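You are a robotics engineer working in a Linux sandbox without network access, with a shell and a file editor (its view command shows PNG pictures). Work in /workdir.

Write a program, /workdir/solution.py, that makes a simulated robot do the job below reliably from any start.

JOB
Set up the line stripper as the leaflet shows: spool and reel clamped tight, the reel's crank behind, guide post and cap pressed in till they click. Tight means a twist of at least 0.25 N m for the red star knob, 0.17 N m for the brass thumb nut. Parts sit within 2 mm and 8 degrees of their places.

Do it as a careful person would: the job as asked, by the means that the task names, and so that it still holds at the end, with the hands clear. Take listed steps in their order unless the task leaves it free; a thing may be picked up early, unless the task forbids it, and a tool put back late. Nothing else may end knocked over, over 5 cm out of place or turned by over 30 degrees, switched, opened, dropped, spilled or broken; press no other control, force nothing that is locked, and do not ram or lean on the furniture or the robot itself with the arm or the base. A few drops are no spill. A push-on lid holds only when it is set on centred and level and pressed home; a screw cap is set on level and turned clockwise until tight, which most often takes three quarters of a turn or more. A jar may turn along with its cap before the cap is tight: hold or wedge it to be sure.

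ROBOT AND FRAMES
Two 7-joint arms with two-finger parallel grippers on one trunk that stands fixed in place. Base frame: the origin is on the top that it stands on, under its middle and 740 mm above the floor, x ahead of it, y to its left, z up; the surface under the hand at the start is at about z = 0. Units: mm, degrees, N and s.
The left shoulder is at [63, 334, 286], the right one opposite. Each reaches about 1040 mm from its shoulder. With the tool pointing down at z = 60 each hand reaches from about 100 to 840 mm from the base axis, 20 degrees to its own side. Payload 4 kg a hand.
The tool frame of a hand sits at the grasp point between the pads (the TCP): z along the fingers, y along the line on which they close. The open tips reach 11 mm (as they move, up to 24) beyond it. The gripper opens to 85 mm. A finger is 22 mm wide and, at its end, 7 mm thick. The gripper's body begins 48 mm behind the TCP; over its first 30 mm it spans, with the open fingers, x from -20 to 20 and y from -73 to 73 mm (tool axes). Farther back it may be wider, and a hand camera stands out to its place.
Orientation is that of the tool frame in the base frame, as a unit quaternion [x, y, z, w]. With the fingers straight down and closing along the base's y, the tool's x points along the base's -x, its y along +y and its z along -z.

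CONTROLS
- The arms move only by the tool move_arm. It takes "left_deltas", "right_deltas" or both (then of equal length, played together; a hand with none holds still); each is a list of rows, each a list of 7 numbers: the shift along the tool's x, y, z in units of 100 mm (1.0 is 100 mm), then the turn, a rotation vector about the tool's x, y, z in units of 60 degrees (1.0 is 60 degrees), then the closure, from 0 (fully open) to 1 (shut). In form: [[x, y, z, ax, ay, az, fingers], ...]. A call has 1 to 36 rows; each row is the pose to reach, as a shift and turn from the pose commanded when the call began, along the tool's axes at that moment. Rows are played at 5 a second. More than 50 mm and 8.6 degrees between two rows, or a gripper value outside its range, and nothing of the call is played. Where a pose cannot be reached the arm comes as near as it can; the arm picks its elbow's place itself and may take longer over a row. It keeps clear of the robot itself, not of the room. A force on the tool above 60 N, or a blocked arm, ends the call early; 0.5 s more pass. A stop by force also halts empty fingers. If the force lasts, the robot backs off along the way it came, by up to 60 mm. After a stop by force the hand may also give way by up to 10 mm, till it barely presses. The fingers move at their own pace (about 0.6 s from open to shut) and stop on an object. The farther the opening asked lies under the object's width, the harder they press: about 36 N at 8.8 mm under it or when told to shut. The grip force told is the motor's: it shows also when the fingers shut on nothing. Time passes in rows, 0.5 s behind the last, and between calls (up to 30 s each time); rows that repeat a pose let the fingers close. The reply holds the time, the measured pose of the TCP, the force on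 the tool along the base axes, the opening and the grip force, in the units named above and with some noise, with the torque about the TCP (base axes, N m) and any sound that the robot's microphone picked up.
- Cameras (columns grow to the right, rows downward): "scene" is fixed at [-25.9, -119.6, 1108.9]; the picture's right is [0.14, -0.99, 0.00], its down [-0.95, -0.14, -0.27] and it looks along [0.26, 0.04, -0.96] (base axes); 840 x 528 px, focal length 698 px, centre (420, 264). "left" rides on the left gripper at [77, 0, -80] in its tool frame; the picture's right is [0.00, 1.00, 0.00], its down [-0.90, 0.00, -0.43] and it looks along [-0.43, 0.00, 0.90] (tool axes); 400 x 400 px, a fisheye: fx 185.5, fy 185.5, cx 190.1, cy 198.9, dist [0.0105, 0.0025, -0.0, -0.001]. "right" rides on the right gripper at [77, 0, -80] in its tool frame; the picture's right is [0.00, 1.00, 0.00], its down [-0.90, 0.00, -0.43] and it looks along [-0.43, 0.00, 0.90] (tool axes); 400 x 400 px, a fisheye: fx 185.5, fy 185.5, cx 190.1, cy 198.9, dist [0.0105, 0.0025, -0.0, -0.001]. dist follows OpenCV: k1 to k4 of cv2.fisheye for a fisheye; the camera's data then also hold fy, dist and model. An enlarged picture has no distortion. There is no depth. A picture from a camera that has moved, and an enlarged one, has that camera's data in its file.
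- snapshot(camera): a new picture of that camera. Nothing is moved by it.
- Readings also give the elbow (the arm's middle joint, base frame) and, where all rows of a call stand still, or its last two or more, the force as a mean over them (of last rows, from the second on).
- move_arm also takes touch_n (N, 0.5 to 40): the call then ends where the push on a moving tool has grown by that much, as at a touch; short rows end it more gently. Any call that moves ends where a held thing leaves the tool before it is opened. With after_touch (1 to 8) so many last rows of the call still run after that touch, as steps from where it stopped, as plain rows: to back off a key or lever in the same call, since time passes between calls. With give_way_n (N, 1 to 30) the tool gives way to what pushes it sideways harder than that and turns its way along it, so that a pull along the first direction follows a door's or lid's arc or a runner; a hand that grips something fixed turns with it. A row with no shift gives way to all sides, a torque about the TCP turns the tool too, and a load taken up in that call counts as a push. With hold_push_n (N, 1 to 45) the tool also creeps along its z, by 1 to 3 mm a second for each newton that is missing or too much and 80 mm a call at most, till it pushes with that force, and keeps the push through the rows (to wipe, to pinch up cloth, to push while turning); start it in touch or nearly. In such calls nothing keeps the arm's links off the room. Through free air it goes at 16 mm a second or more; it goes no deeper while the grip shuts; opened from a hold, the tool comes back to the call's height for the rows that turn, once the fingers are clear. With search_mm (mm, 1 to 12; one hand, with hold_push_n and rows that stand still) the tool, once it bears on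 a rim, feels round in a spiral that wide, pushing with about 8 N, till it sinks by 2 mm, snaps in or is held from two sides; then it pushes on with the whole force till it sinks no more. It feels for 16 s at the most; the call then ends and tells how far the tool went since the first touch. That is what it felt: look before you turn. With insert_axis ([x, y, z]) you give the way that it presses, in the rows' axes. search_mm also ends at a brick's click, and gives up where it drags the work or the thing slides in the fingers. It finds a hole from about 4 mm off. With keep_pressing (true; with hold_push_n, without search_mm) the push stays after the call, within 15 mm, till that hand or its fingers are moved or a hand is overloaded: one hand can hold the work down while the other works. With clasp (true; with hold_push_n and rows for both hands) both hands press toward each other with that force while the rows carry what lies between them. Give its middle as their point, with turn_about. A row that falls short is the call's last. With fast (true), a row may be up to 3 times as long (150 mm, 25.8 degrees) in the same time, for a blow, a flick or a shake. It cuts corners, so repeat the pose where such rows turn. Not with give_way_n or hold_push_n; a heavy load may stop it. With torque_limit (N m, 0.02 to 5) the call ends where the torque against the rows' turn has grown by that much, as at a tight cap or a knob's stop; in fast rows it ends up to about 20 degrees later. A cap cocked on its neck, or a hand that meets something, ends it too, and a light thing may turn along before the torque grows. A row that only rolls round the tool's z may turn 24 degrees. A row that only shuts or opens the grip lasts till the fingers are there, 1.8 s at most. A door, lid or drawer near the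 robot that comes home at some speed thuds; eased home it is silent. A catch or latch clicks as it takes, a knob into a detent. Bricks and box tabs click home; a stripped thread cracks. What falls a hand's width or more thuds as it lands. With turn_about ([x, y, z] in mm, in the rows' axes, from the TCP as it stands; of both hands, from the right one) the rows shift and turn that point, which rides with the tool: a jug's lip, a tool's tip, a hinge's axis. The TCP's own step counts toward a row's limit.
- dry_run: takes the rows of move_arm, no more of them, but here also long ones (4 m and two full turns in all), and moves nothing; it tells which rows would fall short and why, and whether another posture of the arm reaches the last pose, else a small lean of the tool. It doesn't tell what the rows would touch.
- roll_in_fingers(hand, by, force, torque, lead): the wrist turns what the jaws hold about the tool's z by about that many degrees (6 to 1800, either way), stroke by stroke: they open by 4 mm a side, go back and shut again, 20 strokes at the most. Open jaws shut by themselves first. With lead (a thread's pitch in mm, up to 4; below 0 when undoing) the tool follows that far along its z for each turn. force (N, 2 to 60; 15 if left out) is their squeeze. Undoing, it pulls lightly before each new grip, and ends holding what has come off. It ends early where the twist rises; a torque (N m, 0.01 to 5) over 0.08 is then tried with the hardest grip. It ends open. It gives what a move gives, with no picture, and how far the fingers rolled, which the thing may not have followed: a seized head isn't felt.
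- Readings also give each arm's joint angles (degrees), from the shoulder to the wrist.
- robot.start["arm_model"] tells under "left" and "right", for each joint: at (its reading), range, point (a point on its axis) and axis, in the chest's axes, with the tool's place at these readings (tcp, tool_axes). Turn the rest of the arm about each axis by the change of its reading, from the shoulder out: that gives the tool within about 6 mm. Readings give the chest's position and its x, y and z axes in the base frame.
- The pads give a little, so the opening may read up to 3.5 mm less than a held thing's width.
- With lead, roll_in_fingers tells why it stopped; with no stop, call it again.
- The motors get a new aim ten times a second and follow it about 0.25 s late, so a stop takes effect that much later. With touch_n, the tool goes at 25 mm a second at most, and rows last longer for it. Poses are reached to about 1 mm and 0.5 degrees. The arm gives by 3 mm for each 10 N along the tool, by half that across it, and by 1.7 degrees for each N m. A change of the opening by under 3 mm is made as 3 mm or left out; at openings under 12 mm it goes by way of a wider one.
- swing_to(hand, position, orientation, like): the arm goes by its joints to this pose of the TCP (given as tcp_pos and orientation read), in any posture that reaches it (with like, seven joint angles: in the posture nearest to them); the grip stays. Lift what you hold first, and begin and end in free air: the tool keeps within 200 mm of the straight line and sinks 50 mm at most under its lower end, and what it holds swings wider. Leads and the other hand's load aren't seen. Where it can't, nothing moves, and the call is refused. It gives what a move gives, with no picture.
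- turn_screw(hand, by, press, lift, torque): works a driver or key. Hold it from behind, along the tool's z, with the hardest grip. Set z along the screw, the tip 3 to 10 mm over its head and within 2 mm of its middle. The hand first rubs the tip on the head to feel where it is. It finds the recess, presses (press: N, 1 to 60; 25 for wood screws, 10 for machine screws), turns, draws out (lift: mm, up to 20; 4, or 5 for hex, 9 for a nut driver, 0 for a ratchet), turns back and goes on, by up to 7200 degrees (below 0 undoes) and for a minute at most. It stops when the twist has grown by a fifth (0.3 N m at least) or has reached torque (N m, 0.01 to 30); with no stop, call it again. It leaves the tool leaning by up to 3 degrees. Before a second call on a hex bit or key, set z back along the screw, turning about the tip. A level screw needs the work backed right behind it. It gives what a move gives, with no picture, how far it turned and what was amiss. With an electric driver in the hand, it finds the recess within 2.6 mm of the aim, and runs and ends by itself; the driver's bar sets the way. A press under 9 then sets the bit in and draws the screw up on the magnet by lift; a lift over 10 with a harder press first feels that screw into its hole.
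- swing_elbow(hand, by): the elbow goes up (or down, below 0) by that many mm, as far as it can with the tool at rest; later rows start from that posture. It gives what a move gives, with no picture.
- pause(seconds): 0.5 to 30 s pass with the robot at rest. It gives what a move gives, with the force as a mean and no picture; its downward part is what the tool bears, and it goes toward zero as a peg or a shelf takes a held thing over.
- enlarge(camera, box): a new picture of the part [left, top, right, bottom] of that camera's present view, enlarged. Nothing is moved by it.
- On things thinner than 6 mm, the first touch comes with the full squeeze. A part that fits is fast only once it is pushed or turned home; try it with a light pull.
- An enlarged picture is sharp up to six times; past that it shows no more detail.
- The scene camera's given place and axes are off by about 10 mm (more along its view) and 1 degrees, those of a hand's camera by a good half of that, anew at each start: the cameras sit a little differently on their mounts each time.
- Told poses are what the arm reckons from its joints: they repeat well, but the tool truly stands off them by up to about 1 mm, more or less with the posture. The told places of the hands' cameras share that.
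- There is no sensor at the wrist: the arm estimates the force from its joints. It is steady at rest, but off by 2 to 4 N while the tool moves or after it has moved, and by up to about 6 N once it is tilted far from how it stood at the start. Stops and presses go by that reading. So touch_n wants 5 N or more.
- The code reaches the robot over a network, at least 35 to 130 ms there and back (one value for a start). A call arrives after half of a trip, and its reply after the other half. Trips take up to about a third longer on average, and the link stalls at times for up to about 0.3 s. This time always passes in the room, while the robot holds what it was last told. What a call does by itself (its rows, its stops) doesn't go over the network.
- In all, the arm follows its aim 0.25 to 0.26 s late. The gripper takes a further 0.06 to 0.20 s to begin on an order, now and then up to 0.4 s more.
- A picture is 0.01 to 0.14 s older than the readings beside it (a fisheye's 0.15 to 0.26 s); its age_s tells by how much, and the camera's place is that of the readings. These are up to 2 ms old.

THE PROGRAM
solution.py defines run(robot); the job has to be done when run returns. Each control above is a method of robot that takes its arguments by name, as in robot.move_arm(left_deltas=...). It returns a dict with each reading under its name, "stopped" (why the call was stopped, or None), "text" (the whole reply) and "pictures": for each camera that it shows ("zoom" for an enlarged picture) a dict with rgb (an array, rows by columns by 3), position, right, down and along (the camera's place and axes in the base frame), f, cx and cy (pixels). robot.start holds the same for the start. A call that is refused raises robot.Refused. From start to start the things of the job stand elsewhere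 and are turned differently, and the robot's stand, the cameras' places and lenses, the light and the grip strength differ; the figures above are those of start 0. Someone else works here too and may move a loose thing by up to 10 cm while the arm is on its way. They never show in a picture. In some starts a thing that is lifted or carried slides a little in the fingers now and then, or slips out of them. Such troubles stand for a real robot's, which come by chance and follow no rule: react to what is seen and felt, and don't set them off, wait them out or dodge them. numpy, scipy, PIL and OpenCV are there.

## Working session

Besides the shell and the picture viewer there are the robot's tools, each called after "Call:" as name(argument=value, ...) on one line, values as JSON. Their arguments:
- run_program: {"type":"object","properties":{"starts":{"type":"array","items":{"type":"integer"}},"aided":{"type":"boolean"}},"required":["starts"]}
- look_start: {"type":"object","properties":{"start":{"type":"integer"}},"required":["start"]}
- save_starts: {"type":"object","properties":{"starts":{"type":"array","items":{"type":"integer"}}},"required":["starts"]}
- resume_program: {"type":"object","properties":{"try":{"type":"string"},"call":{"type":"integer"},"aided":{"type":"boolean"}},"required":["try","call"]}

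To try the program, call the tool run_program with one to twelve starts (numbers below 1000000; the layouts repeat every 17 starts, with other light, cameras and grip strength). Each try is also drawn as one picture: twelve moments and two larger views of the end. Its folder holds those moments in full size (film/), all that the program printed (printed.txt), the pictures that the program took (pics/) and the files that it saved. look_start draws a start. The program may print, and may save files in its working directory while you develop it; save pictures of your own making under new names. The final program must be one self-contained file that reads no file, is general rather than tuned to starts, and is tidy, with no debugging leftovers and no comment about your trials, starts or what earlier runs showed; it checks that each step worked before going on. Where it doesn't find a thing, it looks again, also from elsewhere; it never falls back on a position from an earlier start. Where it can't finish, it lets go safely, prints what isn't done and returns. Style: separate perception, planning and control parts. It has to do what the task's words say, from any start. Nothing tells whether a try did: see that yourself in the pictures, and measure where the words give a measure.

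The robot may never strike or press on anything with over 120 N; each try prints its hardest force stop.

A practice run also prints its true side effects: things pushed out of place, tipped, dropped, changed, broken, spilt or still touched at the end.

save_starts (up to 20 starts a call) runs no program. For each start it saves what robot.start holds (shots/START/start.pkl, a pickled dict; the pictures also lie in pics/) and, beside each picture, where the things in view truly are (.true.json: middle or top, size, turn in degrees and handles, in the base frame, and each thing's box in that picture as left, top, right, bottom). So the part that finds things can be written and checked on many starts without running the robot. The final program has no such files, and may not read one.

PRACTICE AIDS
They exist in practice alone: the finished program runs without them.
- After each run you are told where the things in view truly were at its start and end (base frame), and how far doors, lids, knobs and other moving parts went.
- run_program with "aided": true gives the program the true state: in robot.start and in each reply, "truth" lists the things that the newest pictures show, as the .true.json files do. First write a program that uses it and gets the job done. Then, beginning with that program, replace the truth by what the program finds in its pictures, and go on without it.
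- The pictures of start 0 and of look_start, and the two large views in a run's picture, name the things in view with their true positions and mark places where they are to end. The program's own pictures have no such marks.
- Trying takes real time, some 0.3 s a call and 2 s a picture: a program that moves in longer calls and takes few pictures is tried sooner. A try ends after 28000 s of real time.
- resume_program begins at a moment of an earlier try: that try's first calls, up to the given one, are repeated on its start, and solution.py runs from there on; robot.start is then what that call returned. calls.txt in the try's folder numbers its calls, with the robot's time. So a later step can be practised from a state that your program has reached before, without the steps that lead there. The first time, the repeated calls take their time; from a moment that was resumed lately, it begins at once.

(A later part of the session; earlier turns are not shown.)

```bash
cd /workdir && cat src/c_cameras.py src/d_finding.py
```

```text
# ======================================================================================
# Perception: cameras and their calibration
# ======================================================================================

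CAMERA_PLACE = np.array([77.0, 0.0, -80.0])
WIDE_TILES = ((-0.45, -0.35, 0.5), (0.45, -0.35, 0.5))    # middle and half width, on the plane at depth 1
# The ranges of the logarithms of red over green, of blue over green and of lightness.
COLOURS = {"white": ((-0.06, 0.06), (-0.06, 0.09), (-0.9, 1)), "cream": ((-0.05, 0.08), (-0.3, -0.06), (-1.3, 1)),
           "black": ((-0.075, 0.12), (-0.15, 0.13), (-9, -0.5)), "steel": ((-0.06, 0.12), (-0.17, 0.08), (-1.6, 1)),
           "brass": ((0.0, 0.6), (-9, -0.46), (-9, 1)), "wood": ((0.09, 0.32), (-0.5, -0.18), (-9, 1)),
           "red": ((0.38, 9), (-0.25, 0.2), (-9, 1)), "blue": ((-9, -0.26), (0.35, 9), (-9, 1)),
           "green": ((-9, -0.35), (-9, -0.15), (-9, 1))}


class Camera:
    """A hand's camera. Its correction is how it truly sits, seen from where it is told to sit."""

    def __init__(self, robot, hand):
        self.robot, self.hand = robot, hand
        self.lens = robot.snapshot(camera=hand)["pictures"][hand]
        self.correction = pose()
        self.balance = np.ones(3)

    def _pixels(self, spots):
        lens = self.lens
        matrix = np.array([[lens["f"], 0, lens["cx"]], [0, lens["fy"], lens["cy"]], [0, 0, 1.0]])
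        return cv2.fisheye.distortPoints(spots[None], matrix, np.array(lens["dist"], float))[0]

    def _enlarge(self, across, down, half, screen):
        spots = np.array([across, down]) + half * np.array([(-1.0, 0), (1, 0), (0, -1), (0, 1)])
        pixels = np.clip(self._pixels(spots), 0, len(self.lens["rgb"]))
        reply = self.robot.enlarge(camera=self.hand, box=[*pixels.min(axis=0).tolist(), *pixels.max(axis=0).tolist()])
        return View(reply["pictures"]["zoom"], self, screen)

    def wide(self, screen):
        return [self._enlarge(*tile, screen) for tile in WIDE_TILES]

    def close(self, tool, point, radius, screen):
        mount = pose(CAMERA_PLACE, pitch=-25.5) @ pose(yaw=90) @ self.correction
        sight = apply(inverse(tool @ mount), point)
        half = np.clip(radius * length(sight) / sight[2] ** 2, 0.17, 0.7)
        return self._enlarge(*(sight[:2] / sight[2]), half, screen)


class View:
    """An enlarged picture. Its screen is the part of the robot that may have been in the way."""

    def __init__(self, picture, camera, screen):
        self.rgb = np.ascontiguousarray(picture["rgb"], np.uint8)
        self.camera = camera
        self.screen = screen.only(screen.distances(picture["position"])[:, 0] > 15)
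        self.told = pose(picture["position"])
        axes = np.transpose([picture["right"], picture["down"], picture["along"]])
        self.told[:3, :3] = Rotation.from_matrix(axes).as_matrix()
        self.focal = picture["f"]
        self.centre = np.array([picture["cx"], picture["cy"]]) - 0.25
        self.size = np.array(self.rgb.shape[1::-1])
        self._edge_fields = {}

    @property
    def frame(self):
        return self.told @ self.camera.correction

    @property
    def eye(self):
        return self.frame[:3, 3]

    def project(self, points):
        local = apply(inverse(self.frame), points)
        return local[..., :2] / np.maximum(local[..., 2:], 1.0) * self.focal + self.centre

    def sights(self, pixels):
        """The lines of sight through these pixels, in the camera's axes."""
        flat = (np.reshape(pixels, (-1, 2)) - self.centre) / self.focal
        return unit(np.c_[flat, np.ones(len(flat))])

    def shows(self, pixels, border=2):
        return ((pixels > border) & (pixels < self.size - 1 - border)).all(axis=-1)

    def scale(self, point):
        """Pixels for each millimetre at that point."""
        return self.focal / max(apply(inverse(self.frame), point)[2], 1.0)

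    def screens_before(self, point, radius, screens):
        return (screens + self.screen).near(np.linspace(point, self.eye, 14), radius + 20)

    def visible(self, samples, screens):
        samples = samples.facing(self.eye)
        samples = samples.only(self.shows(self.project(samples.points)))
        return samples.only(~screens.hide(self.eye, samples.points))

    @cached_property
    def shades(self):
        """The picture on a scale on which edges count alike in light and shadow."""
        return cv2.GaussianBlur(np.log(self.rgb + np.float32(24)), (0, 0), 0.6 + self.focal / 2500)

    @cached_property
    def tints(self):
        red, green, blue = cv2.split(np.log(cv2.GaussianBlur(np.float32(self.rgb * self.camera.balance), (0, 0), 1) + 8))
        return cv2.merge([red - green, blue - green, green - np.float32(np.log(255))])

    def mask(self, colour):
        lows, highs = np.array(COLOURS[colour], float).T.copy()
        return np.float32(cv2.inRange(self.tints, lows, highs) > 0)

    def edge_field(self, shrink):
        """The picture's edges at a smaller size: for each pixel, a vector at twice their angle."""
        if shrink not in self._edge_fields:
            small = cv2.resize(self.shades, None, fx=1 / shrink, fy=1 / shrink, interpolation=cv2.INTER_AREA)
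            x, y = cv2.Sobel(small, -1, 1, 0, scale=1 / 8), cv2.Sobel(small, -1, 0, 1, scale=1 / 8)
            xx, xy, yy = ((a * b).sum(axis=-1) for a, b in ((x, x), (x, y), (y, y)))
            field = np.dstack([xx - yy, 2 * xy]) / (xx + yy + 0.09 ** 2)[..., None]
            self._edge_fields[shrink] = cv2.GaussianBlur(field, (0, 0), 0.7)
        return self._edge_fields[shrink]

    @cached_property
    def features(self):
        sift = cv2.SIFT_create(nfeatures=500, contrastThreshold=0.015, enable_precise_upscale=True)
        spots, looks = sift.detectAndCompute(cv2.cvtColor(self.rgb, cv2.COLOR_RGB2GRAY), None)
        return self.sights([spot.pt for spot in spots]), looks


def matched_sights(views):
    """Rows of: two views' numbers, and their two lines of sight to the same spot."""
    matches = []
    for (i, first), (j, second) in itertools.combinations(enumerate(views), 2):
        (sights, looks), (other_sights, other_looks) = first.features, second.features
        if 30 < length(first.eye - second.eye) < 450 and min(len(sights), len(other_sights)) > 1:
            matches += [(i, j, *sights[best.queryIdx], *other_sights[best.trainIdx])
                        for best, rival in cv2.BFMatcher().knnMatch(looks, other_looks, k=2)
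                        if best.distance < 0.7 * rival.distance]
    return np.array(matches)


def calibrate(views):
    """Corrects the cameras' mounts so that lines of sight to the same spot meet."""
    cameras = list(dict.fromkeys(view.camera for view in views))
    owners = [cameras.index(view.camera) for view in views]
    told = np.array([view.told for view in views])

    def misses(values, matches):
        frames = told @ np.array([twist(six[:3], six[3:]) for six in values.reshape(-1, 6)])[owners]
        first, second = frames[matches[:, 0].astype(int)], frames[matches[:, 1].astype(int)]
        a = np.einsum("nij,nj->ni", first[:, :3, :3], matches[:, 2:5])
        b = np.einsum("nij,nj->ni", second[:, :3, :3], matches[:, 5:8])
        normal, base = np.cross(a, b), second[:, :3, 3] - first[:, :3, 3]
        sine = length(normal) + 1e-9
        ranges = np.array([(np.cross(base, sight) * normal).sum(axis=1) for sight in (b, a)]) / sine ** 2
        in_pixels = (base * normal).sum(axis=1) / sine / length(ranges.T) * views[0].focal
        return in_pixels, (sine > 0.12) & (ranges > 170).all(axis=0) & (ranges < 900).all(axis=0)

    def errors(values, matches, scale):
        miss = misses(values, matches)[0]
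        return np.r_[np.sign(miss) * scale * np.sqrt(np.log1p((miss / scale) ** 2)), 0.02 * values]

    values, matches = np.zeros(6 * len(cameras)), matched_sights(views)
    miss, plausible = misses(values, matches)
    matches = matches[plausible & (np.abs(miss) < 20)]
    for scale in (4, 1.5, 0.5, 0.3):
        values = least_squares(errors, values, args=(matches, scale), x_scale="jac", max_nfev=15).x
    for camera, six in zip(cameras, values.reshape(-1, 6)):
        camera.correction = twist(six[:3], six[3:])


def white_balance(views):
    """The gains that make the brightest things in the views, white paper and white paint, neutral."""
    pixels = np.concatenate([cv2.resize(view.rgb, (80, 80), interpolation=cv2.INTER_AREA) for view in views])
    pixels = pixels[pixels.max(axis=-1) < 248].astype(float)
    brightest = pixels[pixels.min(axis=1) >= np.percentile(pixels.min(axis=1), 92)]
    return np.median(brightest[:, 1:2] / brightest, axis=0)

# ======================================================================================
# Perception: fitting shapes to pictures
# ======================================================================================


def sample(image, pixels):
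    pixels = np.ascontiguousarray(pixels, np.float32)
    return cv2.remap(image, pixels, None, cv2.INTER_LINEAR, borderMode=cv2.BORDER_REPLICATE)


def outline(view, edges):
    """Where the edges lie in the picture, and which way is across them."""
    pixels = view.project(edges.points)
    along = unit(view.project(edges.points + 0.1 * edges.tangents) - pixels)
    return pixels, along[:, ::-1] * (-1, 1)


def edge_evidence(view, edges, pivot, reach):
    """For each edge sample: the places across it, in mm, of the three clearest edges within the reach;
    how clear they are; and how far the sample moves for each shift and turn about the pivot."""
    pixels, across = outline(view, edges)
    scale = view.scale(pivot)
    count = int(reach * scale) + 4
    steps = np.arange(-count, count + 1)
    lines = pixels[:, None] + steps[:, None] * across[:, None]
    sideways = across[:, None, ::-1] * (1, -1) * max(1.0, 0.4 * scale)
    profiles = sum(sample(view.shades, lines + shift * sideways) for shift in (-1, 0, 1)) / 3
    slope = length(np.gradient(profiles, axis=1))
    before, here, after = slope[:, :-2], slope[:, 1:-1], slope[:, 2:]
    peaks = np.where((here > before) & (here >= after), here, 0)
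    places = steps[1:-1] + np.clip((after - before) / (4 * here - 2 * before - 2 * after + 1e-9), -0.5, 0.5)
    clearest = np.argsort(-peaks, axis=1)[:, :3]
    places, peaks = (np.take_along_axis(values, clearest, axis=1) for values in (places, peaks))
    moves = np.stack([((view.project(edges.points + axis) - pixels) * across).sum(axis=1) for axis in np.eye(3)], 1)
    turns = np.radians(np.cross(edges.points - pivot, moves))
    return (places / scale, peaks ** 2 / (peaks ** 2 + 0.05 ** 2), np.c_[moves, turns] / scale,
            np.full(len(pixels), np.hypot(0.3, 0.5 / scale)))


def colour_match(shape, frame, view, screens):
    """How well the shape's colour fills its outline and ends there, and how much of the shape shows."""
    skin = view.visible(shape.skin.at_most(300).moved(frame), shape.solids.moved(frame) + screens)
    weights = (unit(view.eye - skin.points) * skin.first).sum(axis=1)
    if len(weights) < 3:
        return 0.0, 1e-9
    pixels, ways = view.project(apply(frame, shape.edges.points)), heading(np.arange(0, 360, 20))[:, :2]
    around = pixels[(pixels @ ways.T).argmax(axis=0)] + ways * (2 + 1.5 * view.scale(frame[:3, 3]))
    mask = view.mask(shape.colour)
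    inside = np.average(sample(mask, [view.project(skin.points)])[0], weights=weights)
    return min(1.0, 0.25 + inside) * (1 - 0.25 * sample(mask, [around]).mean()), weights.sum()


@dataclass
class Fit:
    shape: Shape
    frame: np.ndarray
    score: float = 0.0          # how far the pictures bear out the shape's edges and colour, from 0 to 1

    @property
    def middle(self):
        return apply(self.frame, self.shape.middle)

    def __lt__(self, other):
        return self.score < other.score


def fit(shape, frame, views, screens, slack, doubt=(30, 30, 30, 20, 20, 20), axes=np.eye(3)):
    """Moves a shape by about the slack at most, until its edges lie on those of the pictures.

    The doubt tells how far it may be expected to shift along and turn about the given axes.
    """
    to_axes = np.kron(np.eye(2), axes.T)
    stiffness = to_axes.T @ np.diag(8.0 / np.square(doubt)) @ to_axes
    screens = [view.screens_before(apply(frame, shape.middle), shape.radius, screens) for view in views]
    total, samples = np.zeros(6), shape.edges.at_most(1200)
    for width in slack * np.array([0.6, 0.3, 0.12, 0, 0]):
        pivot, solids, edges = apply(frame, shape.middle), shape.solids.moved(frame), samples.moved(frame)
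        seen = [(view, view.visible(edges, solids + others)) for view, others in zip(views, screens)]
        evidence = [edge_evidence(view, part, pivot, 2 * width + 0.6) for view, part in seen if len(part.points) > 8]
        if not evidence:
            return Fit(shape, frame)
        places, clearness, motion, noise = (np.concatenate(field) for field in zip(*evidence))
        step = np.zeros(6)
        for share in (1, 1, 0.8, 0.65, 0.5):
            blur = np.hypot(share * width, noise)
            votes = clearness * np.exp(-0.5 * ((places - (motion @ step)[:, None]) / blur[:, None]) ** 2)
            support = votes.sum(axis=1)
            aims = (votes * places).sum(axis=1) / (support + 1e-9)
            weighted = motion.T * support / (support + 0.4) / blur ** 2
            step = np.linalg.solve(weighted @ motion + stiffness, weighted @ aims - stiffness @ total)
        total += step
        frame = twist(pivot + step[:3], step[3:]) @ pose(-pivot) @ frame
    matches, amounts = zip(*(colour_match(shape, frame, *pair) for pair in zip(views, screens)))
    return Fit(shape, frame, float(votes.max(axis=1).mean() * np.average(matches, weights=amounts)))


# ======================================================================================
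# Perception: searching for things
# ======================================================================================

LEVELS = (10, 12, 22, 28, 56)       # the heights of the faces on which a part may lie
SURE, LIKELY = 0.45, 0.3            # scores of a fit
ASKEW = [pose(yaw=yaw) for yaw in range(-16, 17, 2)]


def best_views(views, points, screens, count):
    """Some views that show these points well, from different sides."""
    middle = points.mean(axis=0)
    worth = {}
    for view in views:
        shown = points[view.shows(view.project(points))]
        if len(shown):
            before = view.screens_before(middle, length(points - middle).max(), screens)
            worth[view] = (np.sum(~before.hide(view.eye, shown)) / len(points)) ** 2 * view.scale(middle) ** 0.5
    chosen = []
    while len(chosen) < count and max(worth.values(), default=0) > 0:
        chosen.append(max(worth, key=worth.get))
        sight = chosen[-1].eye - middle
        worth = {view: value * min(1, 0.5 + angle_between(view.eye - middle, sight) / 50)
                 for view, value in worth.items() if view not in chosen}
    return chosen


def scan(shape, attitudes, spots, views, screens, pitch):
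    """Tries the shape in each attitude at each spot: its heart over the spot, its lowest point level with it.
    Gives the best placing for each attitude."""
    middle = np.append(spots[:, :2].mean(axis=0), spots[:, 2].max())
    edges = shape.edges.at_most(250 + 20 * len(shape.solids.frames))
    screens = [view.screens_before(middle, 1.5 * shape.radius, screens) for view in views]
    placings = []
    for attitude in attitudes:
        frame = shifted(attitude, middle - (*apply(attitude, shape.heart)[:2], shape.lowest(attitude)))
        heart, solids, moved = apply(frame, shape.heart), shape.solids.moved(frame), edges.moved(frame)
        scores, count = np.zeros(len(spots)), 10
        for view, others in zip(views, screens):
            pixels, across = outline(view, view.visible(moved, solids + others))
            if len(pixels):
                shrink = max(1, round(pitch * view.scale(heart) / 2))
                shifts = view.project(heart + spots - middle) - view.project(heart)
                field = sample(view.edge_field(shrink), (pixels + 0.5) / shrink - 0.5 + shifts[:, None] / shrink)
                doubled = np.c_[across[:, 0] ** 2 - across[:, 1] ** 2, 2 * across[:, 0] * across[:, 1]]
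                scores += field.reshape(len(spots), -1) @ np.float32(doubled.ravel())
                count += len(pixels)
        placings.append(Fit(shape, shifted(frame, spots[scores.argmax()] - middle), scores.max() / count))
    return sorted(placings, reverse=True)


def search_pitch(shape):
    return float(np.clip(shape.radius / 12, 2, 6))


def upright_attitudes(shape):
    step = np.degrees(1.6 * search_pitch(shape) / shape.radius) * (3 if shape.period == 90 else 1)
    return [pose(yaw=yaw) for yaw in spread(shape.period / 2, step)]


def tilted_attitudes(kind):
    spins = {0: (0,), 60: (0, 20, 40), 90: (0, 30, 60), 180: (0, 90), 360: QUARTERS}[kind.shape.period]
    step = np.degrees(2 * search_pitch(kind.shape) / kind.shape.radius)
    return [pose(yaw=yaw, pitch=tilt) @ pose(yaw=spin)
            for tilt in range(15, 91 if kind.reversible else 181, 15) for spin in spins
            for yaw in spread(180, step / (np.sin(np.radians(tilt)) + 0.02 if kind.shape.period in (0, 90) else 1))]


def coloured_patches(shape, area, views, screens, ground):
    """Patches of spots within the area (two corners) where the shape's colour shows, the clearest first."""
    pitch, size = search_pitch(shape), length(shape.skin.points - shape.heart).mean()
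    xs, ys = (np.arange(low, high, 2 * pitch) for low, high in zip(area[0][:2], area[1][:2]))
    floor = grid(xs, ys, [0])
    floor[:, 2] = ground.heights(floor, LEVELS)
    points = floor + UP * shape.skin.points[:, 2].max()
    votes, seen = np.zeros(len(points)), np.zeros(len(points))
    for view in views:
        pixels = view.project(points)
        shown = np.flatnonzero(view.shows(pixels))
        columns, rows = pixels[shown].round().astype(int).T
        votes[shown] += view.mask(shape.colour)[rows, columns]
        seen[shown] += 1
    voted = np.flatnonzero(votes > 0.2 * seen)
    covered = screens.hide(points[voted] + UP * 300, points[voted] + UP * 5)
    share = np.zeros(len(points))
    share[voted] = votes[voted] / seen[voted] * ~covered
    share = cv2.GaussianBlur(share.reshape(len(xs), -1), (0, 0), 0.25 * size / pitch)
    peak = cv2.dilate(share, np.ones((2 * int(0.5 * size / pitch) + 1,) * 2))
    share = np.where((share > 0.1) & (share > 0.85 * peak), share, 0).ravel()
    patches = []
    while share.any():
        within = length((floor - floor[share.argmax()])[:, :2]) < 10 + 0.36 * shape.radius
        share[within] = 0
        levels = set(floor[within, 2]) - {0, 10, 12} | ({0, 5.5, 11} if floor[within, 2].min() < 15 else set())
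        offsets = grid(spread(pitch, pitch), spread(pitch, pitch), sorted(levels) if len(ground.frames) else [0])
        patches.append((floor[within, None] * (1, 1, 0) + offsets).reshape(-1, 3))
    return patches


def settle(shape, attitudes, spots, views, screens, tries=2, doubt=(30, 30, 30, 20, 20, 20)):
    """The best fit of the shape that starts from one of these attitudes and spots."""
    pitch = search_pitch(shape)
    return max(fit(shape, placing.frame, views, screens, 1.6 * pitch, doubt)
               for placing in scan(shape, attitudes, spots, views, screens, pitch)[:tries])


def find_flat(shape, attitudes, patches, views, screens):
    """Fits of a large thing that stands flat on the table, the best first."""
    fits = []
    for spots in patches:
        nominal = spots.mean(axis=0) + shape.edges.at_most(60).points - shape.heart * (1, 1, 0) + UP * 15
        fits.append(settle(shape, attitudes, spots, best_views(views, nominal, screens, 7), screens,
                           doubt=(30, 30, 0.01, 0.001, 0.001, 20)))
    return sorted(fits, reverse=True)


def find_stripper(views):
    patches = coloured_patches(STRIPPER, ((0, -600), (750, 750)), views, TRUNK, Solids())[:3]
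    return max(find_flat(STRIPPER, ASKEW, patches, views, TRUNK), default=Fit(STRIPPER, pose()))


def find_leaflet(stripper, views, screens):
    spots = apply(stripper, grid(np.arange(230, 330, 6), np.arange(-200, 200, 6), [4]))
    return find_flat(LEAFLET, ASKEW, [spots], views, screens)[0]


def find_boards(area, views, screens):
    boards = []
    for shape, count in ((WIDE_BOARD, 2), (NARROW_BOARD, 1)):
        taken = joined(box(125, 100, (0, 60)).moved(board.frame) for board in boards)
        patches = coloured_patches(shape, area, views, screens + taken, Solids())[:3 * count]
        boards += distinct(find_flat(shape, upright_attitudes(shape), patches, views, screens))[:count]
    return boards


def distinct(fits):
    """The fits without those that lie within a better one."""
    kept = []
    for found in sorted(fits, reverse=True):
        if all(other.shape.solids.moved(other.frame).distance(found.middle)[0] > 3 for other in kept):
            kept.append(found)
    return kept


def resting(found, screens):
    """The fit, marked down if it sinks into the table or into another thing."""
    points = apply(found.frame, found.shape.edges.points[::3])
    depth = -min(screens.near(found.middle, found.shape.radius).distance(points).min(), points[:, 2].min())
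    return Fit(found.shape, found.frame, found.score * float(np.interp(depth, (2.5, 6), (1, 0.3))))


def place_part(kind, spots, views, screens, good):
    """The best fit of a part at these spots: either way up, and in any attitude unless that is good."""
    shape = kind.shape
    found = settle(shape, upright_attitudes(shape), spots, views, screens, tries=2 if shape.period else 1)
    if resting(found, screens).score < good:
        found = max(found, settle(shape, tilted_attitudes(kind), spots, views, screens, tries=3),
                    key=lambda option: resting(option, screens))
    flips = [pose(yaw=180)] if kind is REEL else [] if kind.reversible else [pose(roll=180)]
    turned = [fit(shape, found.frame @ pose(shape.heart) @ flip @ pose(-shape.heart), views, screens, 3)
              for flip in flips]
    return max(resting(option, screens) for option in [found] + turned)


def find_parts(kind, count, area, views, screens, ground):
    """Up to that many parts of this kind in the area, the most certain first."""
    shape, places, fits = kind.shape, [], []
    for spots in coloured_patches(shape, area, views, screens, ground)[:120]:
        nominal = spots.mean(axis=0) + shape.radius * 0.8 * heading(np.arange(0, 360, 45)) + UP * (shape.middle[2] + 12)
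        chosen = best_views(views, nominal, screens, 4)
        placing = scan(shape, upright_attitudes(shape), spots, chosen[:2], screens, search_pitch(shape))[0]
        places.append((resting(placing, screens).score + placing.score, spots, chosen))
    places = sorted(places, key=lambda place: -place[0])[:count + 2]
    for good in (0, SURE):
        if sum(found.score >= SURE for found in fits) < count:
            fits = distinct(place_part(kind, spots, chosen, screens, good) for _, spots, chosen in places)
    return fits
```

```bash
cd /workdir && cat src/e_planning.py src/g_control.py; cat dev/collect.py dev/spy.py dev/data.py; cat ed.py py build.py; cat tmp/t4.py
```

```text
# ======================================================================================
# Planning: reach, clearance, routes and viewpoints
# ======================================================================================

FINGERS_DOWN = pose(roll=180)
WRIST_RANGE = (256.0, 722.0)
LINK_RADIUS = 55.0
AMPLE_ROOM = 20.0


def tool_down(at, yaw, pitch=0.0, roll=0.0):
    """A tool pose. Yaw is the bearing of the camera's side; a positive pitch swings the tips that way."""
    return pose(at, yaw) @ FINGERS_DOWN @ pose(pitch=pitch, roll=roll)


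def parking(hand):
    return tool_down((350, 305 * SIDES[hand], 420), 0)


def wrist_of(tool):
    return tool[:3, 3] - HAND_LENGTH * tool[:3, 2]


def elbow_of(hand, tool):
    """Where the elbow is, in the posture that keeps it up."""
    span = wrist_of(tool) - SHOULDERS[hand]
    along = (UPPER_ARM ** 2 - FOREARM ** 2 + span @ span) / (2 * length(span))
    across = unit(np.cross(span, np.cross(UP, span)))
    return SHOULDERS[hand] + unit(span) * along + across * np.sqrt(max(UPPER_ARM ** 2 - along ** 2, 0))


def wrist_angles(hand, tool):
    """The forearm's roll, the wrist's bend and the hand's roll."""
    def about(axis, start, end):
        return bearing([start @ end, np.cross(start, end) @ axis])

    wrist = wrist_of(tool)
    forearm, fingers = unit(wrist - elbow_of(hand, tool)), tool[:3, 2]
    hinge = unit(np.cross(forearm, fingers))
    return (about(forearm, unit(np.cross(UP, wrist - SHOULDERS[hand])), hinge), angle_between(forearm, fingers),
            about(fingers, np.cross(fingers, hinge), tool[:3, 0]))


def reaches(hand, tool, slack=0.0):
    span = wrist_of(tool) - SHOULDERS[hand]
    if not WRIST_RANGE[0] - slack <= length(span) <= WRIST_RANGE[1] + slack or length(span[:2]) < 150 - slack:
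        return False
    return abs(bearing(span)) < 125 and (np.abs(wrist_angles(hand, tool)) < np.add((110, 110, 163), slack)).all()


def drawn_in(hand, tool):
    """The pose shifted level, toward or away from the shoulder, until the wrist is within its range."""
    span = wrist_of(tool) - SHOULDERS[hand]
    allowed = np.clip(length(span), *WRIST_RANGE)
    outward = span * (1, 1, 0)
    return shifted(tool, unit(outward) * np.sqrt(max(allowed ** 2 - span[2] ** 2, 0)) - outward)


def arm_solids(hand, tool, opening=FULL_OPENING):
    def link(start, end):
        return cylinder(LINK_RADIUS, (-40, length(end - start) + 40)).moved(twist(start, lean_of(end - start)))

    elbow, wrist = elbow_of(hand, tool), wrist_of(tool)
    return joined([link(SHOULDERS[hand], elbow), link(elbow, wrist), link(apply(tool, (0, 0, -240)), wrist),
                   *(solids.moved(tool) for solids, _ in hand_solids(round(opening)))])


class Space:
    """The room in which one arm moves while the other is parked."""

    def __init__(self, hand, obstacles):
        other, = set(SIDES) - {hand}
        self.hand = hand
        self.obstacles = obstacles + arm_solids(other, parking(other))
        self.obstacles += cylinder(130, (-330, 60)).moved(parking(other))

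    def hand_room(self, tool, opening):
        """By how much the hand and its arm clear everything, up to what counts as ample."""
        points, margins = hand_points(round(opening))
        near = self.obstacles.near(apply(tool, [(0, 0, -20), (25, 0, -100), (20, 0, -170)]), 95 + AMPLE_ROOM)
        room = (near.distance(apply(tool, points)) - margins).min()
        wrist = wrist_of(tool)
        links = np.r_[np.linspace(elbow_of(self.hand, tool), wrist, 6), [wrist + 60 * tool[:3, 2]]]
        return min(room, self.obstacles.distance(links).min() - LINK_RADIUS - 15, AMPLE_ROOM)

    def thing_room(self, shape, frame):
        near = self.obstacles.near(apply(frame, shape.middle), shape.radius + AMPLE_ROOM)
        return min(near.distance(apply(frame, shape.edges.points[::3])).min(), AMPLE_ROOM)

    def allows(self, tool, opening, room=0.0):
        return reaches(self.hand, tool) and self.hand_room(tool, opening) >= room

    def _passable(self, leg, opening, load, room):
        return all(reaches(self.hand, tool, slack=5) and self.hand_room(tool, opening) >= room
                   and (load is None or self.thing_room(load.thing.shape, tool @ load.in_tool) >= room)
                   for tool in leg)

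    def route(self, start, goal, opening, load=None):
        """Legs (up, across, down) that lead to the goal at the lowest safe height, or None."""
        ends = min(self.hand_room(tool, opening) for tool in (start, goal))
        for room in (15, min(5, ends - 1)):
            for height in (0, *range(60, 460, 30)):
                if 0 < height <= min(start[2, 3], goal[2, 3]):
                    continue
                up, down = (self._ascent(tool, height) for tool in (start, goal))
                for arched in (False, True):
                    across = crossing(self.hand, up[-1], down[-1], arched)
                    if (self._passable(across, opening, load, room)
                            and self._passable(up[1:] + down[1:], opening, None, min(0, ends - 1))):
                        return [up, across, down[::-1]]
        return None

    def _ascent(self, tool, height):
        rise = max(height - tool[2, 3], 0)
        steps = np.linspace(0, rise, int(np.ceil(rise / 25)) + 1)[1:]
        return [tool] + [drawn_in(self.hand, shifted(tool, UP * step)) for step in steps]


def crossing(hand, start, goal, arched):
    """Poses from start to goal, straight or round the shoulder, turning the way that the wrist allows."""
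    def coordinates(tool):
        upright = tool @ FINGERS_DOWN
        outward = tool[:3, 3] - SHOULDERS[hand]
        natural = bearing(wrist_of(tool) - SHOULDERS[hand])
        yaw = natural + wrap(yaw_of(upright) - natural)
        if abs(yaw - natural) > 90 and (yaw - natural) * wrist_angles(hand, tool)[2] > 0:
            yaw -= np.copysign(360, yaw - natural)
        return [*tool[:3, 3], bearing(outward), length(outward[:2]), yaw, *lean_of(upright[:3, 2])]

    first, last = np.array(coordinates(start)), np.array(coordinates(goal))
    count = int(max(length(last[:3] - first[:3]) / 25, length(last[5:] - first[5:]) / 12)) + 2
    poses = []
    for x, y, z, around, radius, yaw, *lean in np.linspace(first, last, count)[1:-1]:
        if arched:
            x, y, _ = SHOULDERS[hand] + radius * heading(around)
        poses.append(drawn_in(hand, twist((x, y, z), lean) @ tool_down((0, 0, 0), yaw)))
    return [start, *poses, goal]


def calibration_poses(hand):
    """Poses high over the middle of the table, turned and tilted differently."""
    side = SIDES[hand]
    return [tool_down((x, y * side, z), yaw * side, pitch, roll * side) for x, y, z, yaw, pitch, roll in (
        (400, 200, 330, 40, 8, 0), (330, 130, 330, -10, 32, 0), (420, 40, 320, -40, -8, 12),
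        (380, 170, 320, -95, 28, 0), (330, 60, 330, -165, 0, 0), (420, 130, 320, -170, 12, -18))]


def viewpoint(space, screens, point, radius, distance, start, earlier=()):
    """A pose from which the camera sees the point: near the start, and unlike the earlier eyes."""
    options = []
    for yaw, pitch, aside, stretch in itertools.product(range(0, 360, 20), (0, -20, 20), (5, 25), (1, 1.3, 1.7)):
        tool = tool_down((0, 0, 0), yaw, pitch)
        sight = (tool @ pose(pitch=-aside))[:3, 2]
        tool[:3, 3] = point - stretch * distance * sight - tool[:3, :3] @ CAMERA_PLACE
        likeness = sum(max(0, 32 - angle_between(sight, point - eye)) for eye in earlier)
        way = length(tool[:3, 3] - start[:3, 3]) / 100 + length(turn_of(inverse(start) @ tool)) / 30
        options.append((way + likeness / 2 + abs(pitch) / 20 + 10 * (stretch - 1), tool))
    spots = point + radius * np.r_[heading(np.arange(0, 360, 45)), [UP * 0]]
    best = (np.inf, None)
    for cost, tool in sorted(options, key=lambda option: option[0]):
        if cost >= best[0]:
            break
        if space.allows(tool, FULL_OPENING, 15):
            cost += 25 * screens.hide(apply(tool, CAMERA_PLACE), spots).mean()
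            best = min(best, (cost, tool), key=lambda option: option[0])
    return best[1]

# ======================================================================================
# Control: one arm
# ======================================================================================

ROWS_PER_CALL = 36
ROW_SHIFT, ROW_TURN, ROW_ROLL = 45.0, 8.0, 23.5


class Trouble(Exception):
    """A step did not go as planned."""


def between(start, end, share):
    step = inverse(start) @ end
    return start @ twist(share * step[:3, 3], share * turn_of(step))


def paced(leg, row_shift):
    """The leg cut into rows, starting and ending gently."""
    steps = [inverse(a) @ b for a, b in zip(leg, leg[1:])]
    marks = np.cumsum([0] + [max(length(step[:3, 3]) / row_shift, length(turn_of(step)) / ROW_TURN) for step in steps])
    if marks[-1] < 1e-3:
        return []
    count = int(np.ceil(marks[-1] + 1.1))
    speeds = np.r_[0.5, np.ones(count - 2), 0.4]
    places = np.interp(np.cumsum(speeds) * marks[-1] / speeds.sum(), marks, np.arange(len(leg)))
    indices = np.minimum(places.astype(int), len(leg) - 2)
    return [between(leg[index], leg[index + 1], place - index) for index, place in zip(indices, places)]


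class Arm:
    """An arm with its latest readings."""

    def __init__(self, robot, hand):
        self.robot, self.hand = robot, hand
        self.camera = Camera(robot, hand)
        self.opening = FULL_OPENING
        self.load = None
        self._read(robot.start)

    def _read(self, reply):
        def reading(name):
            return np.array(reply[f"{self.hand}_{name}"], float)

        self.tool = pose(reading("tcp_pos"))
        self.tool[:3, :3] = Rotation.from_quat(reading("orientation")).as_matrix()
        self.force, self.torque = reading("contact_force"), reading("torque")
        self.width = float(reading("width"))
        self.elbow = reading("elbow")
        self.stopped = reply["stopped"] or ""
        self.heard = str(reply.get("heard") or "")

    def play(self, poses, **options):
        """Goes through the poses, one a row. Tells whether it got to the end."""
        origin, closure = self.tool, float(np.clip(1 - self.opening / FULL_OPENING, 0, 1))
        for first in range(0, len(poses), ROWS_PER_CALL):
            batch = poses[first:first + ROWS_PER_CALL]
            steps = [inverse(origin) @ tool for tool in batch]
            rows = [[*(step[:3, 3] / 100).tolist(), *(turn_of(step) / 60).tolist(), closure] for step in steps]
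            self._read(self.robot.move_arm(**{f"{self.hand}_deltas": rows}, **options))
            if self.stopped:
                return False
            origin = batch[-1]
        return True

    def follow(self, legs, row_shift=ROW_SHIFT, **options):
        return self.play([tool for leg in legs for tool in paced(leg, row_shift)] + [legs[-1][-1]], **options)

    def move(self, goal, row_shift=ROW_SHIFT, **options):
        return self.follow([[self.tool, goal]], row_shift, **options)

    def set_opening(self, opening):
        self.opening = min(opening, FULL_OPENING)
        self.play([self.tool])

    def swing(self, goal):
        """Goes to a pose with the fingers down by the joints, into the posture with the elbow up."""
        side = -SIDES[self.hand]
        like = [side * bearing(goal[:3, 3] - SHOULDERS[self.hand]), 5, 0, 90, 0, 85,
                -side * wrist_angles(self.hand, goal)[2]]
        self._read(self.robot.swing_to(hand=self.hand, position=goal[:3, 3].tolist(), like=like,
                                       orientation=Rotation.from_matrix(goal[:3, :3]).as_quat().tolist()))

    @property
    def solids(self):
        return arm_solids(self.hand, self.tool, self.width)
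import pickle,time
_LOG=open('log.txt','w')
np.set_printoptions(precision=1,suppress=True,linewidth=200)
def log(*a):
    _LOG.write(' '.join(str(x) for x in a)+'\n');_LOG.flush()
class Spy:
    def __init__(s,robot): s.r=robot;s.truth=[];s.pics=[];s.start=robot.start;s.Refused=robot.Refused;s.note(robot.start);s.tag=''
    def note(s,r):
        if 'clock' in r and 'left_tcp_pos' in r: s.last=r
        for t in r.get('truth') or []:
            s.truth=[o for o in s.truth if not(o['name']==t['name'] and length(np.subtract(o['centre'],t['centre']))<15)]+[t]
    def __getattr__(s,n):
        def f(**k):
            r=getattr(s.r,n)(**k);s.note(r)
            if n=='enlarge':
                s.pics.append(dict(r['pictures']['zoom'],hand=k['camera'],tag=s.tag,truth=r.get('truth'),elbow=s.arms[k['camera']].elbow,joints=s.last[k['camera']+'_joint angles'],state={h:(a.tool.copy(),a.width) for h,a in s.arms.items()}))
            if r.get('stopped'): log('STOP',n,r['stopped'])
            return r
        return f
def run(robot):
    t0=time.time();log('wall',time.strftime('%X'))
    robot=Spy(robot);arms={h:Arm(robot,h) for h in SIDES};robot.arms=arms;world=World()
    def screen(): return joined(a.solids for a in arms.values())
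    def travel(a,goal):
        legs=Space(a.hand,world.obstacles()).route(a.tool,goal,a.opening)
        if legs is None: log('no route',a.hand,goal[:3,3]);return False
        a.follow(legs);e=inverse(goal)@a.tool
        log(robot.tag,a.hand,robot.last['clock'],goal[:3,3],'err',e[:3,3],turn_of(e),'elbow',a.elbow-elbow_of(a.hand,goal),np.array(robot.last[a.hand+'_joint angles']),np.array(wrist_angles(a.hand,goal)),a.force)
        return True
    for a in arms.values(): a.swing(parking(a.hand))
    for a in arms.values():
        robot.tag='cal';a.camera.wide(screen())
        for g in calibration_poses(a.hand):
            if travel(a,g): a.camera.wide(screen())
        travel(a,parking(a.hand))
    robot.snapshot(camera='scene')
    L=[t for t in robot.truth if t['name']=='leaflet'][0]
    world.table=Thing(TABLE,pose((L['centre'][0]-294,L['centre'][1]+25,0)))
    world.things.append(Thing(LEAFLET,pose((*L['centre'][:2],0),L['yaw']+90)))
    blk=Thing(Shape(box(130,290,(0,60))+box(60,(90,220),(0,172)),'',5),pose((L['centre'][0]-309,L['centre'][1],0)));world.things.append(blk)
    kinds={k.name:k for k,_ in STEPS}
    for a in arms.values():
        robot.tag='survey'
        pts=[apply(world.table.frame,(x,y-25,0)) for x,y in ((-170,-450),(130,-450),(130,-150),(-170,-150),(-170,150),(130,150),(130,450),(-170,450))]
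        for p in pts:
            if p[1]*SIDES[a.hand]<0: continue
            g=viewpoint(Space(a.hand,world.obstacles()),TRUNK,p,100,430,a.tool)
            if g is None: log('no view',p);continue
            if travel(a,g): a.camera.wide(screen())
        travel(a,parking(a.hand))
    parts=[t for t in robot.truth if t['name'] in kinds]
    for t in parts:
        s=kinds[t['name']].shape;world.things.append(Thing(s,pose(t['centre'],t['yaw'])@pose(-s.middle)))
    for a in arms.values():
        todo=[(t['name'],np.array(t['centre']),kinds[t['name']].shape.radius) for t in parts if t['centre'][1]*SIDES[a.hand]>=0]
        todo+=[('stripper',apply(blk.frame,p),110) for p in ((10,120,60),(-10,-105,25))]
        for name,p,r in sorted(todo,key=lambda o:o[1][1]):
            robot.tag=name;eyes=[]
            for k in range(2):
                g=viewpoint(Space(a.hand,world.obstacles()),world.screens(blk,*[t for t in world.things if length(t.middle-p)<5]),p,r,200+r,a.tool,eyes)
                if g is None: log('no view',name,p);continue
                if travel(a,g): eyes.append(a.camera.close(a.tool,p,r+20,screen()).eye);robot.pics[-1]['aim']=p
        travel(a,parking(a.hand))
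        robot.tag='fingers'
        for w in (40,0):
            a.set_opening(w);a.play([a.tool]*2);a.camera.close(a.tool,a.tool[:3,3],45,screen())
        a.set_opening(85)
    pickle.dump(dict(pics=robot.pics,truth=robot.truth),open('shots.pkl','wb'))
    log('wall',time.strftime('%X'),time.time()-t0,len(robot.pics))
import pickle,time
_LOG=open('log.txt','w')
np.set_printoptions(precision=1,suppress=True,linewidth=200)
def log(*a):
    _LOG.write(' '.join(str(x) for x in a)+'\n');_LOG.flush()
class Spy:
    def __init__(s,robot): s.r=robot;s.truth=[];s.pics=[];s.start=robot.start;s.Refused=robot.Refused;s.note(robot.start);s.tag=''
    def note(s,r):
        if 'clock' in r and 'left_tcp_pos' in r: s.last=r
        for t in r.get('truth') or []:
            s.truth=[o for o in s.truth if not(o['name']==t['name'] and length(np.subtract(o['centre'],t['centre']))<15)]+[t]
    def __getattr__(s,n):
        def f(**k):
            r=getattr(s.r,n)(**k);s.note(r)
            if n=='enlarge':
                s.pics.append(dict(r['pictures']['zoom'],hand=k['camera'],tag=s.tag,truth=r.get('truth'),elbow=s.arms[k['camera']].elbow,joints=s.last[k['camera']+'_joint angles'],state={h:(a.tool.copy(),a.width) for h,a in s.arms.items()}))
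            if r.get('stopped'): log('STOP',n,r['stopped'])
            return r
        return f
import pickle,glob,sys,time
sys.path.insert(0,'/workdir')
from core import *
from mont import mont
np.set_printoptions(precision=2,suppress=True,linewidth=200)
def load(n,pat='runs/01[45]_start%d/shots.pkl'):
    D=pickle.load(open(sorted(glob.glob(pat%n))[-1] if isinstance(n,int) else n+'/shots.pkl','rb'))
    cams={}
    for h in SIDES:
        c=cams[h]=Camera.__new__(Camera);c.hand=h;c.correction=pose();c.balance=np.ones(3)
    V=[]
    for p in D['pics']:
        v=View(p,cams[p['hand']],joined(arm_solids(h,*s) for h,s in p['state'].items()));v.tag=p['tag'];v.pic=p;V.append(v)
    return V,cams,D['truth']
def save(ims,cols,name='a',w=None): cv2.imwrite(f'/workdir/tmp/{name}.png',mont([np.ascontiguousarray(i[:,:,::-1]) for i in ims],cols,w))
ALL=[0,1,2,3,4,5,6,7,8,9,10,11,12,13,15]
KINDS={k.name:k for k,_ in STEPS}
def loadc(n):
    V,c,T=load(n);B=pickle.load(open('/workdir/tmp/cal.pkl','rb'))[n]
    c['left'].correction=twist(B[:3],B[3:6]);c['right'].correction=twist(B[6:9],B[9:])
    for k in c.values(): k.balance=white_balance([v for v in V if v.camera is k and v.tag=='cal'])
    return V,c,T
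def pmap(f,xs):
    from multiprocessing import Pool
    cv2.setNumThreads(1)
    with Pool(2) as p: return p.map(f,xs,1)
def draw(v,things,screens=Solids(),z=2,crop=None):
    im=cv2.resize(v.rgb,None,fx=z,fy=z,interpolation=cv2.INTER_CUBIC)
    for shape,frame in things:
        e=v.visible(shape.edges.moved(frame),shape.solids.moved(frame)+screens+v.screen)
        for p in v.project(e.points): cv2.circle(im,tuple(int(x) for x in ((p+.5)*z-.5)*16),14,(255,0,255),-1,cv2.LINE_AA,4)
    if crop:
        shape,frame=things[0];m=apply(frame,shape.middle);c=v.project(m)*z;r=shape.radius*v.scale(m)*z*1.25
        im=cv2.resize(cv2.getRectSubPix(im,(int(2*r),int(2*r)),tuple(map(float,c))),(crop,crop),interpolation=cv2.INTER_AREA)
    return im
def true_frames(t):
    s=KINDS[t['name']].shape
    if t['tilt']<2: return [pose(t['centre'],t['yaw'])@pose(-s.middle)]
    return [twist(t['centre'],heading(a)*t['tilt'])@pose(yaw=t['yaw'])@pose(-s.middle) for a in range(0,360,30)]
import glob
class F:
    def __init__(s,n): s.p=glob.glob(f'/workdir/src/{n}_*.py')[0] if len(n)==1 else n;s.t=open(s.p).read()
    def rep(s,a,b):
        assert s.t.count(a)==1,(s.t.count(a),a);s.t=s.t.replace(a,b);return s.save()
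    def cut(s,a,b,new=''):
        i=s.t.index(a);j=s.t.index(b,i+1) if b else len(s.t);s.t=s.t[:i]+new+s.t[j:];return s.save()
    def add(s,t): s.t+=t;return s.save()
    def save(s): open(s.p,'w').write(s.t);return s
#!/bin/sh
# rebuilds core.py (not solution.py) and runs a dev script
cd /workdir; python3 -c "
import glob
open('core.py','w').write('\n'.join(open(f).read() for f in sorted(glob.glob('src/*.py'))))"
import sys,glob
extra=sys.argv[1:]
text='\n'.join(open(f).read() for f in sorted(glob.glob('src/*.py')))
for f in extra: text+='\n\n'+open(f).read()
open('solution.py','w').write(text)
open('core.py','w').write('\n'.join(open(f).read() for f in sorted(glob.glob('src/*.py'))))
from dev.data import *
def job(n):
    V,c,T=loadc(n);t0=time.time();out=[]
    W=[v for v in V if v.tag in('cal','survey')]
    S=find_stripper(W);scr=TRUNK+STRIPPER.solids.moved(S.frame);L=find_leaflet(S.frame,W,scr);scr+=(LEAFLET.solids+LEAFLET_STAND).moved(L.frame)
    area=apply(S.frame,BENCH);B=find_boards(area,W,scr)
    def err(f,nm): return min([length(f.middle[:2]-t['centre'][:2]) for t in T if t['name']==nm]+[999])
    s=f"{n} S{S.score:.2f} L{L.score:.2f}/{min(length(L.frame[:2,3]-t['centre'][:2]) for t in T):.0f} "+' '.join(f"{b.score:.2f}/{err(b,'parts board'):.0f}" for b in B)+f' {time.time()-t0:.0f}s |'
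    ground=joined(f.shape.solids.moved(f.frame) for f in B+[S]);scr+=joined(f.shape.solids.moved(f.frame) for f in B)
    for k in (REEL,SPOOL,POST,KNOB,CAP,PLATE,DISC,CLAMP,ROLLER,NUT):
        t0=time.time();cnt=sum(x is k for x,_ in STEPS)
        F=find_parts(k,cnt,area,W,scr,ground) if k is not POST else [fit(k.shape,B[-1].frame@pose((0,70,12)),best_views(W,apply(B[-1].frame,grid([0],[70],[40,80,110])),scr,4),scr,4)]
        s+=' '+k.name.split()[-1]+' '+' '.join(('%d' if err(f,k.name)<4 else '(%d)')%(100*f.score) for f in F[:cnt+1])
        out.append(time.time()-t0)
        if k in(REEL,SPOOL) and F: scr+=k.shape.solids.moved(F[0].frame)
    print(s,flush=True);return out
if __name__=='__main__':
    print(np.mean(pmap(job,ALL),0))
```

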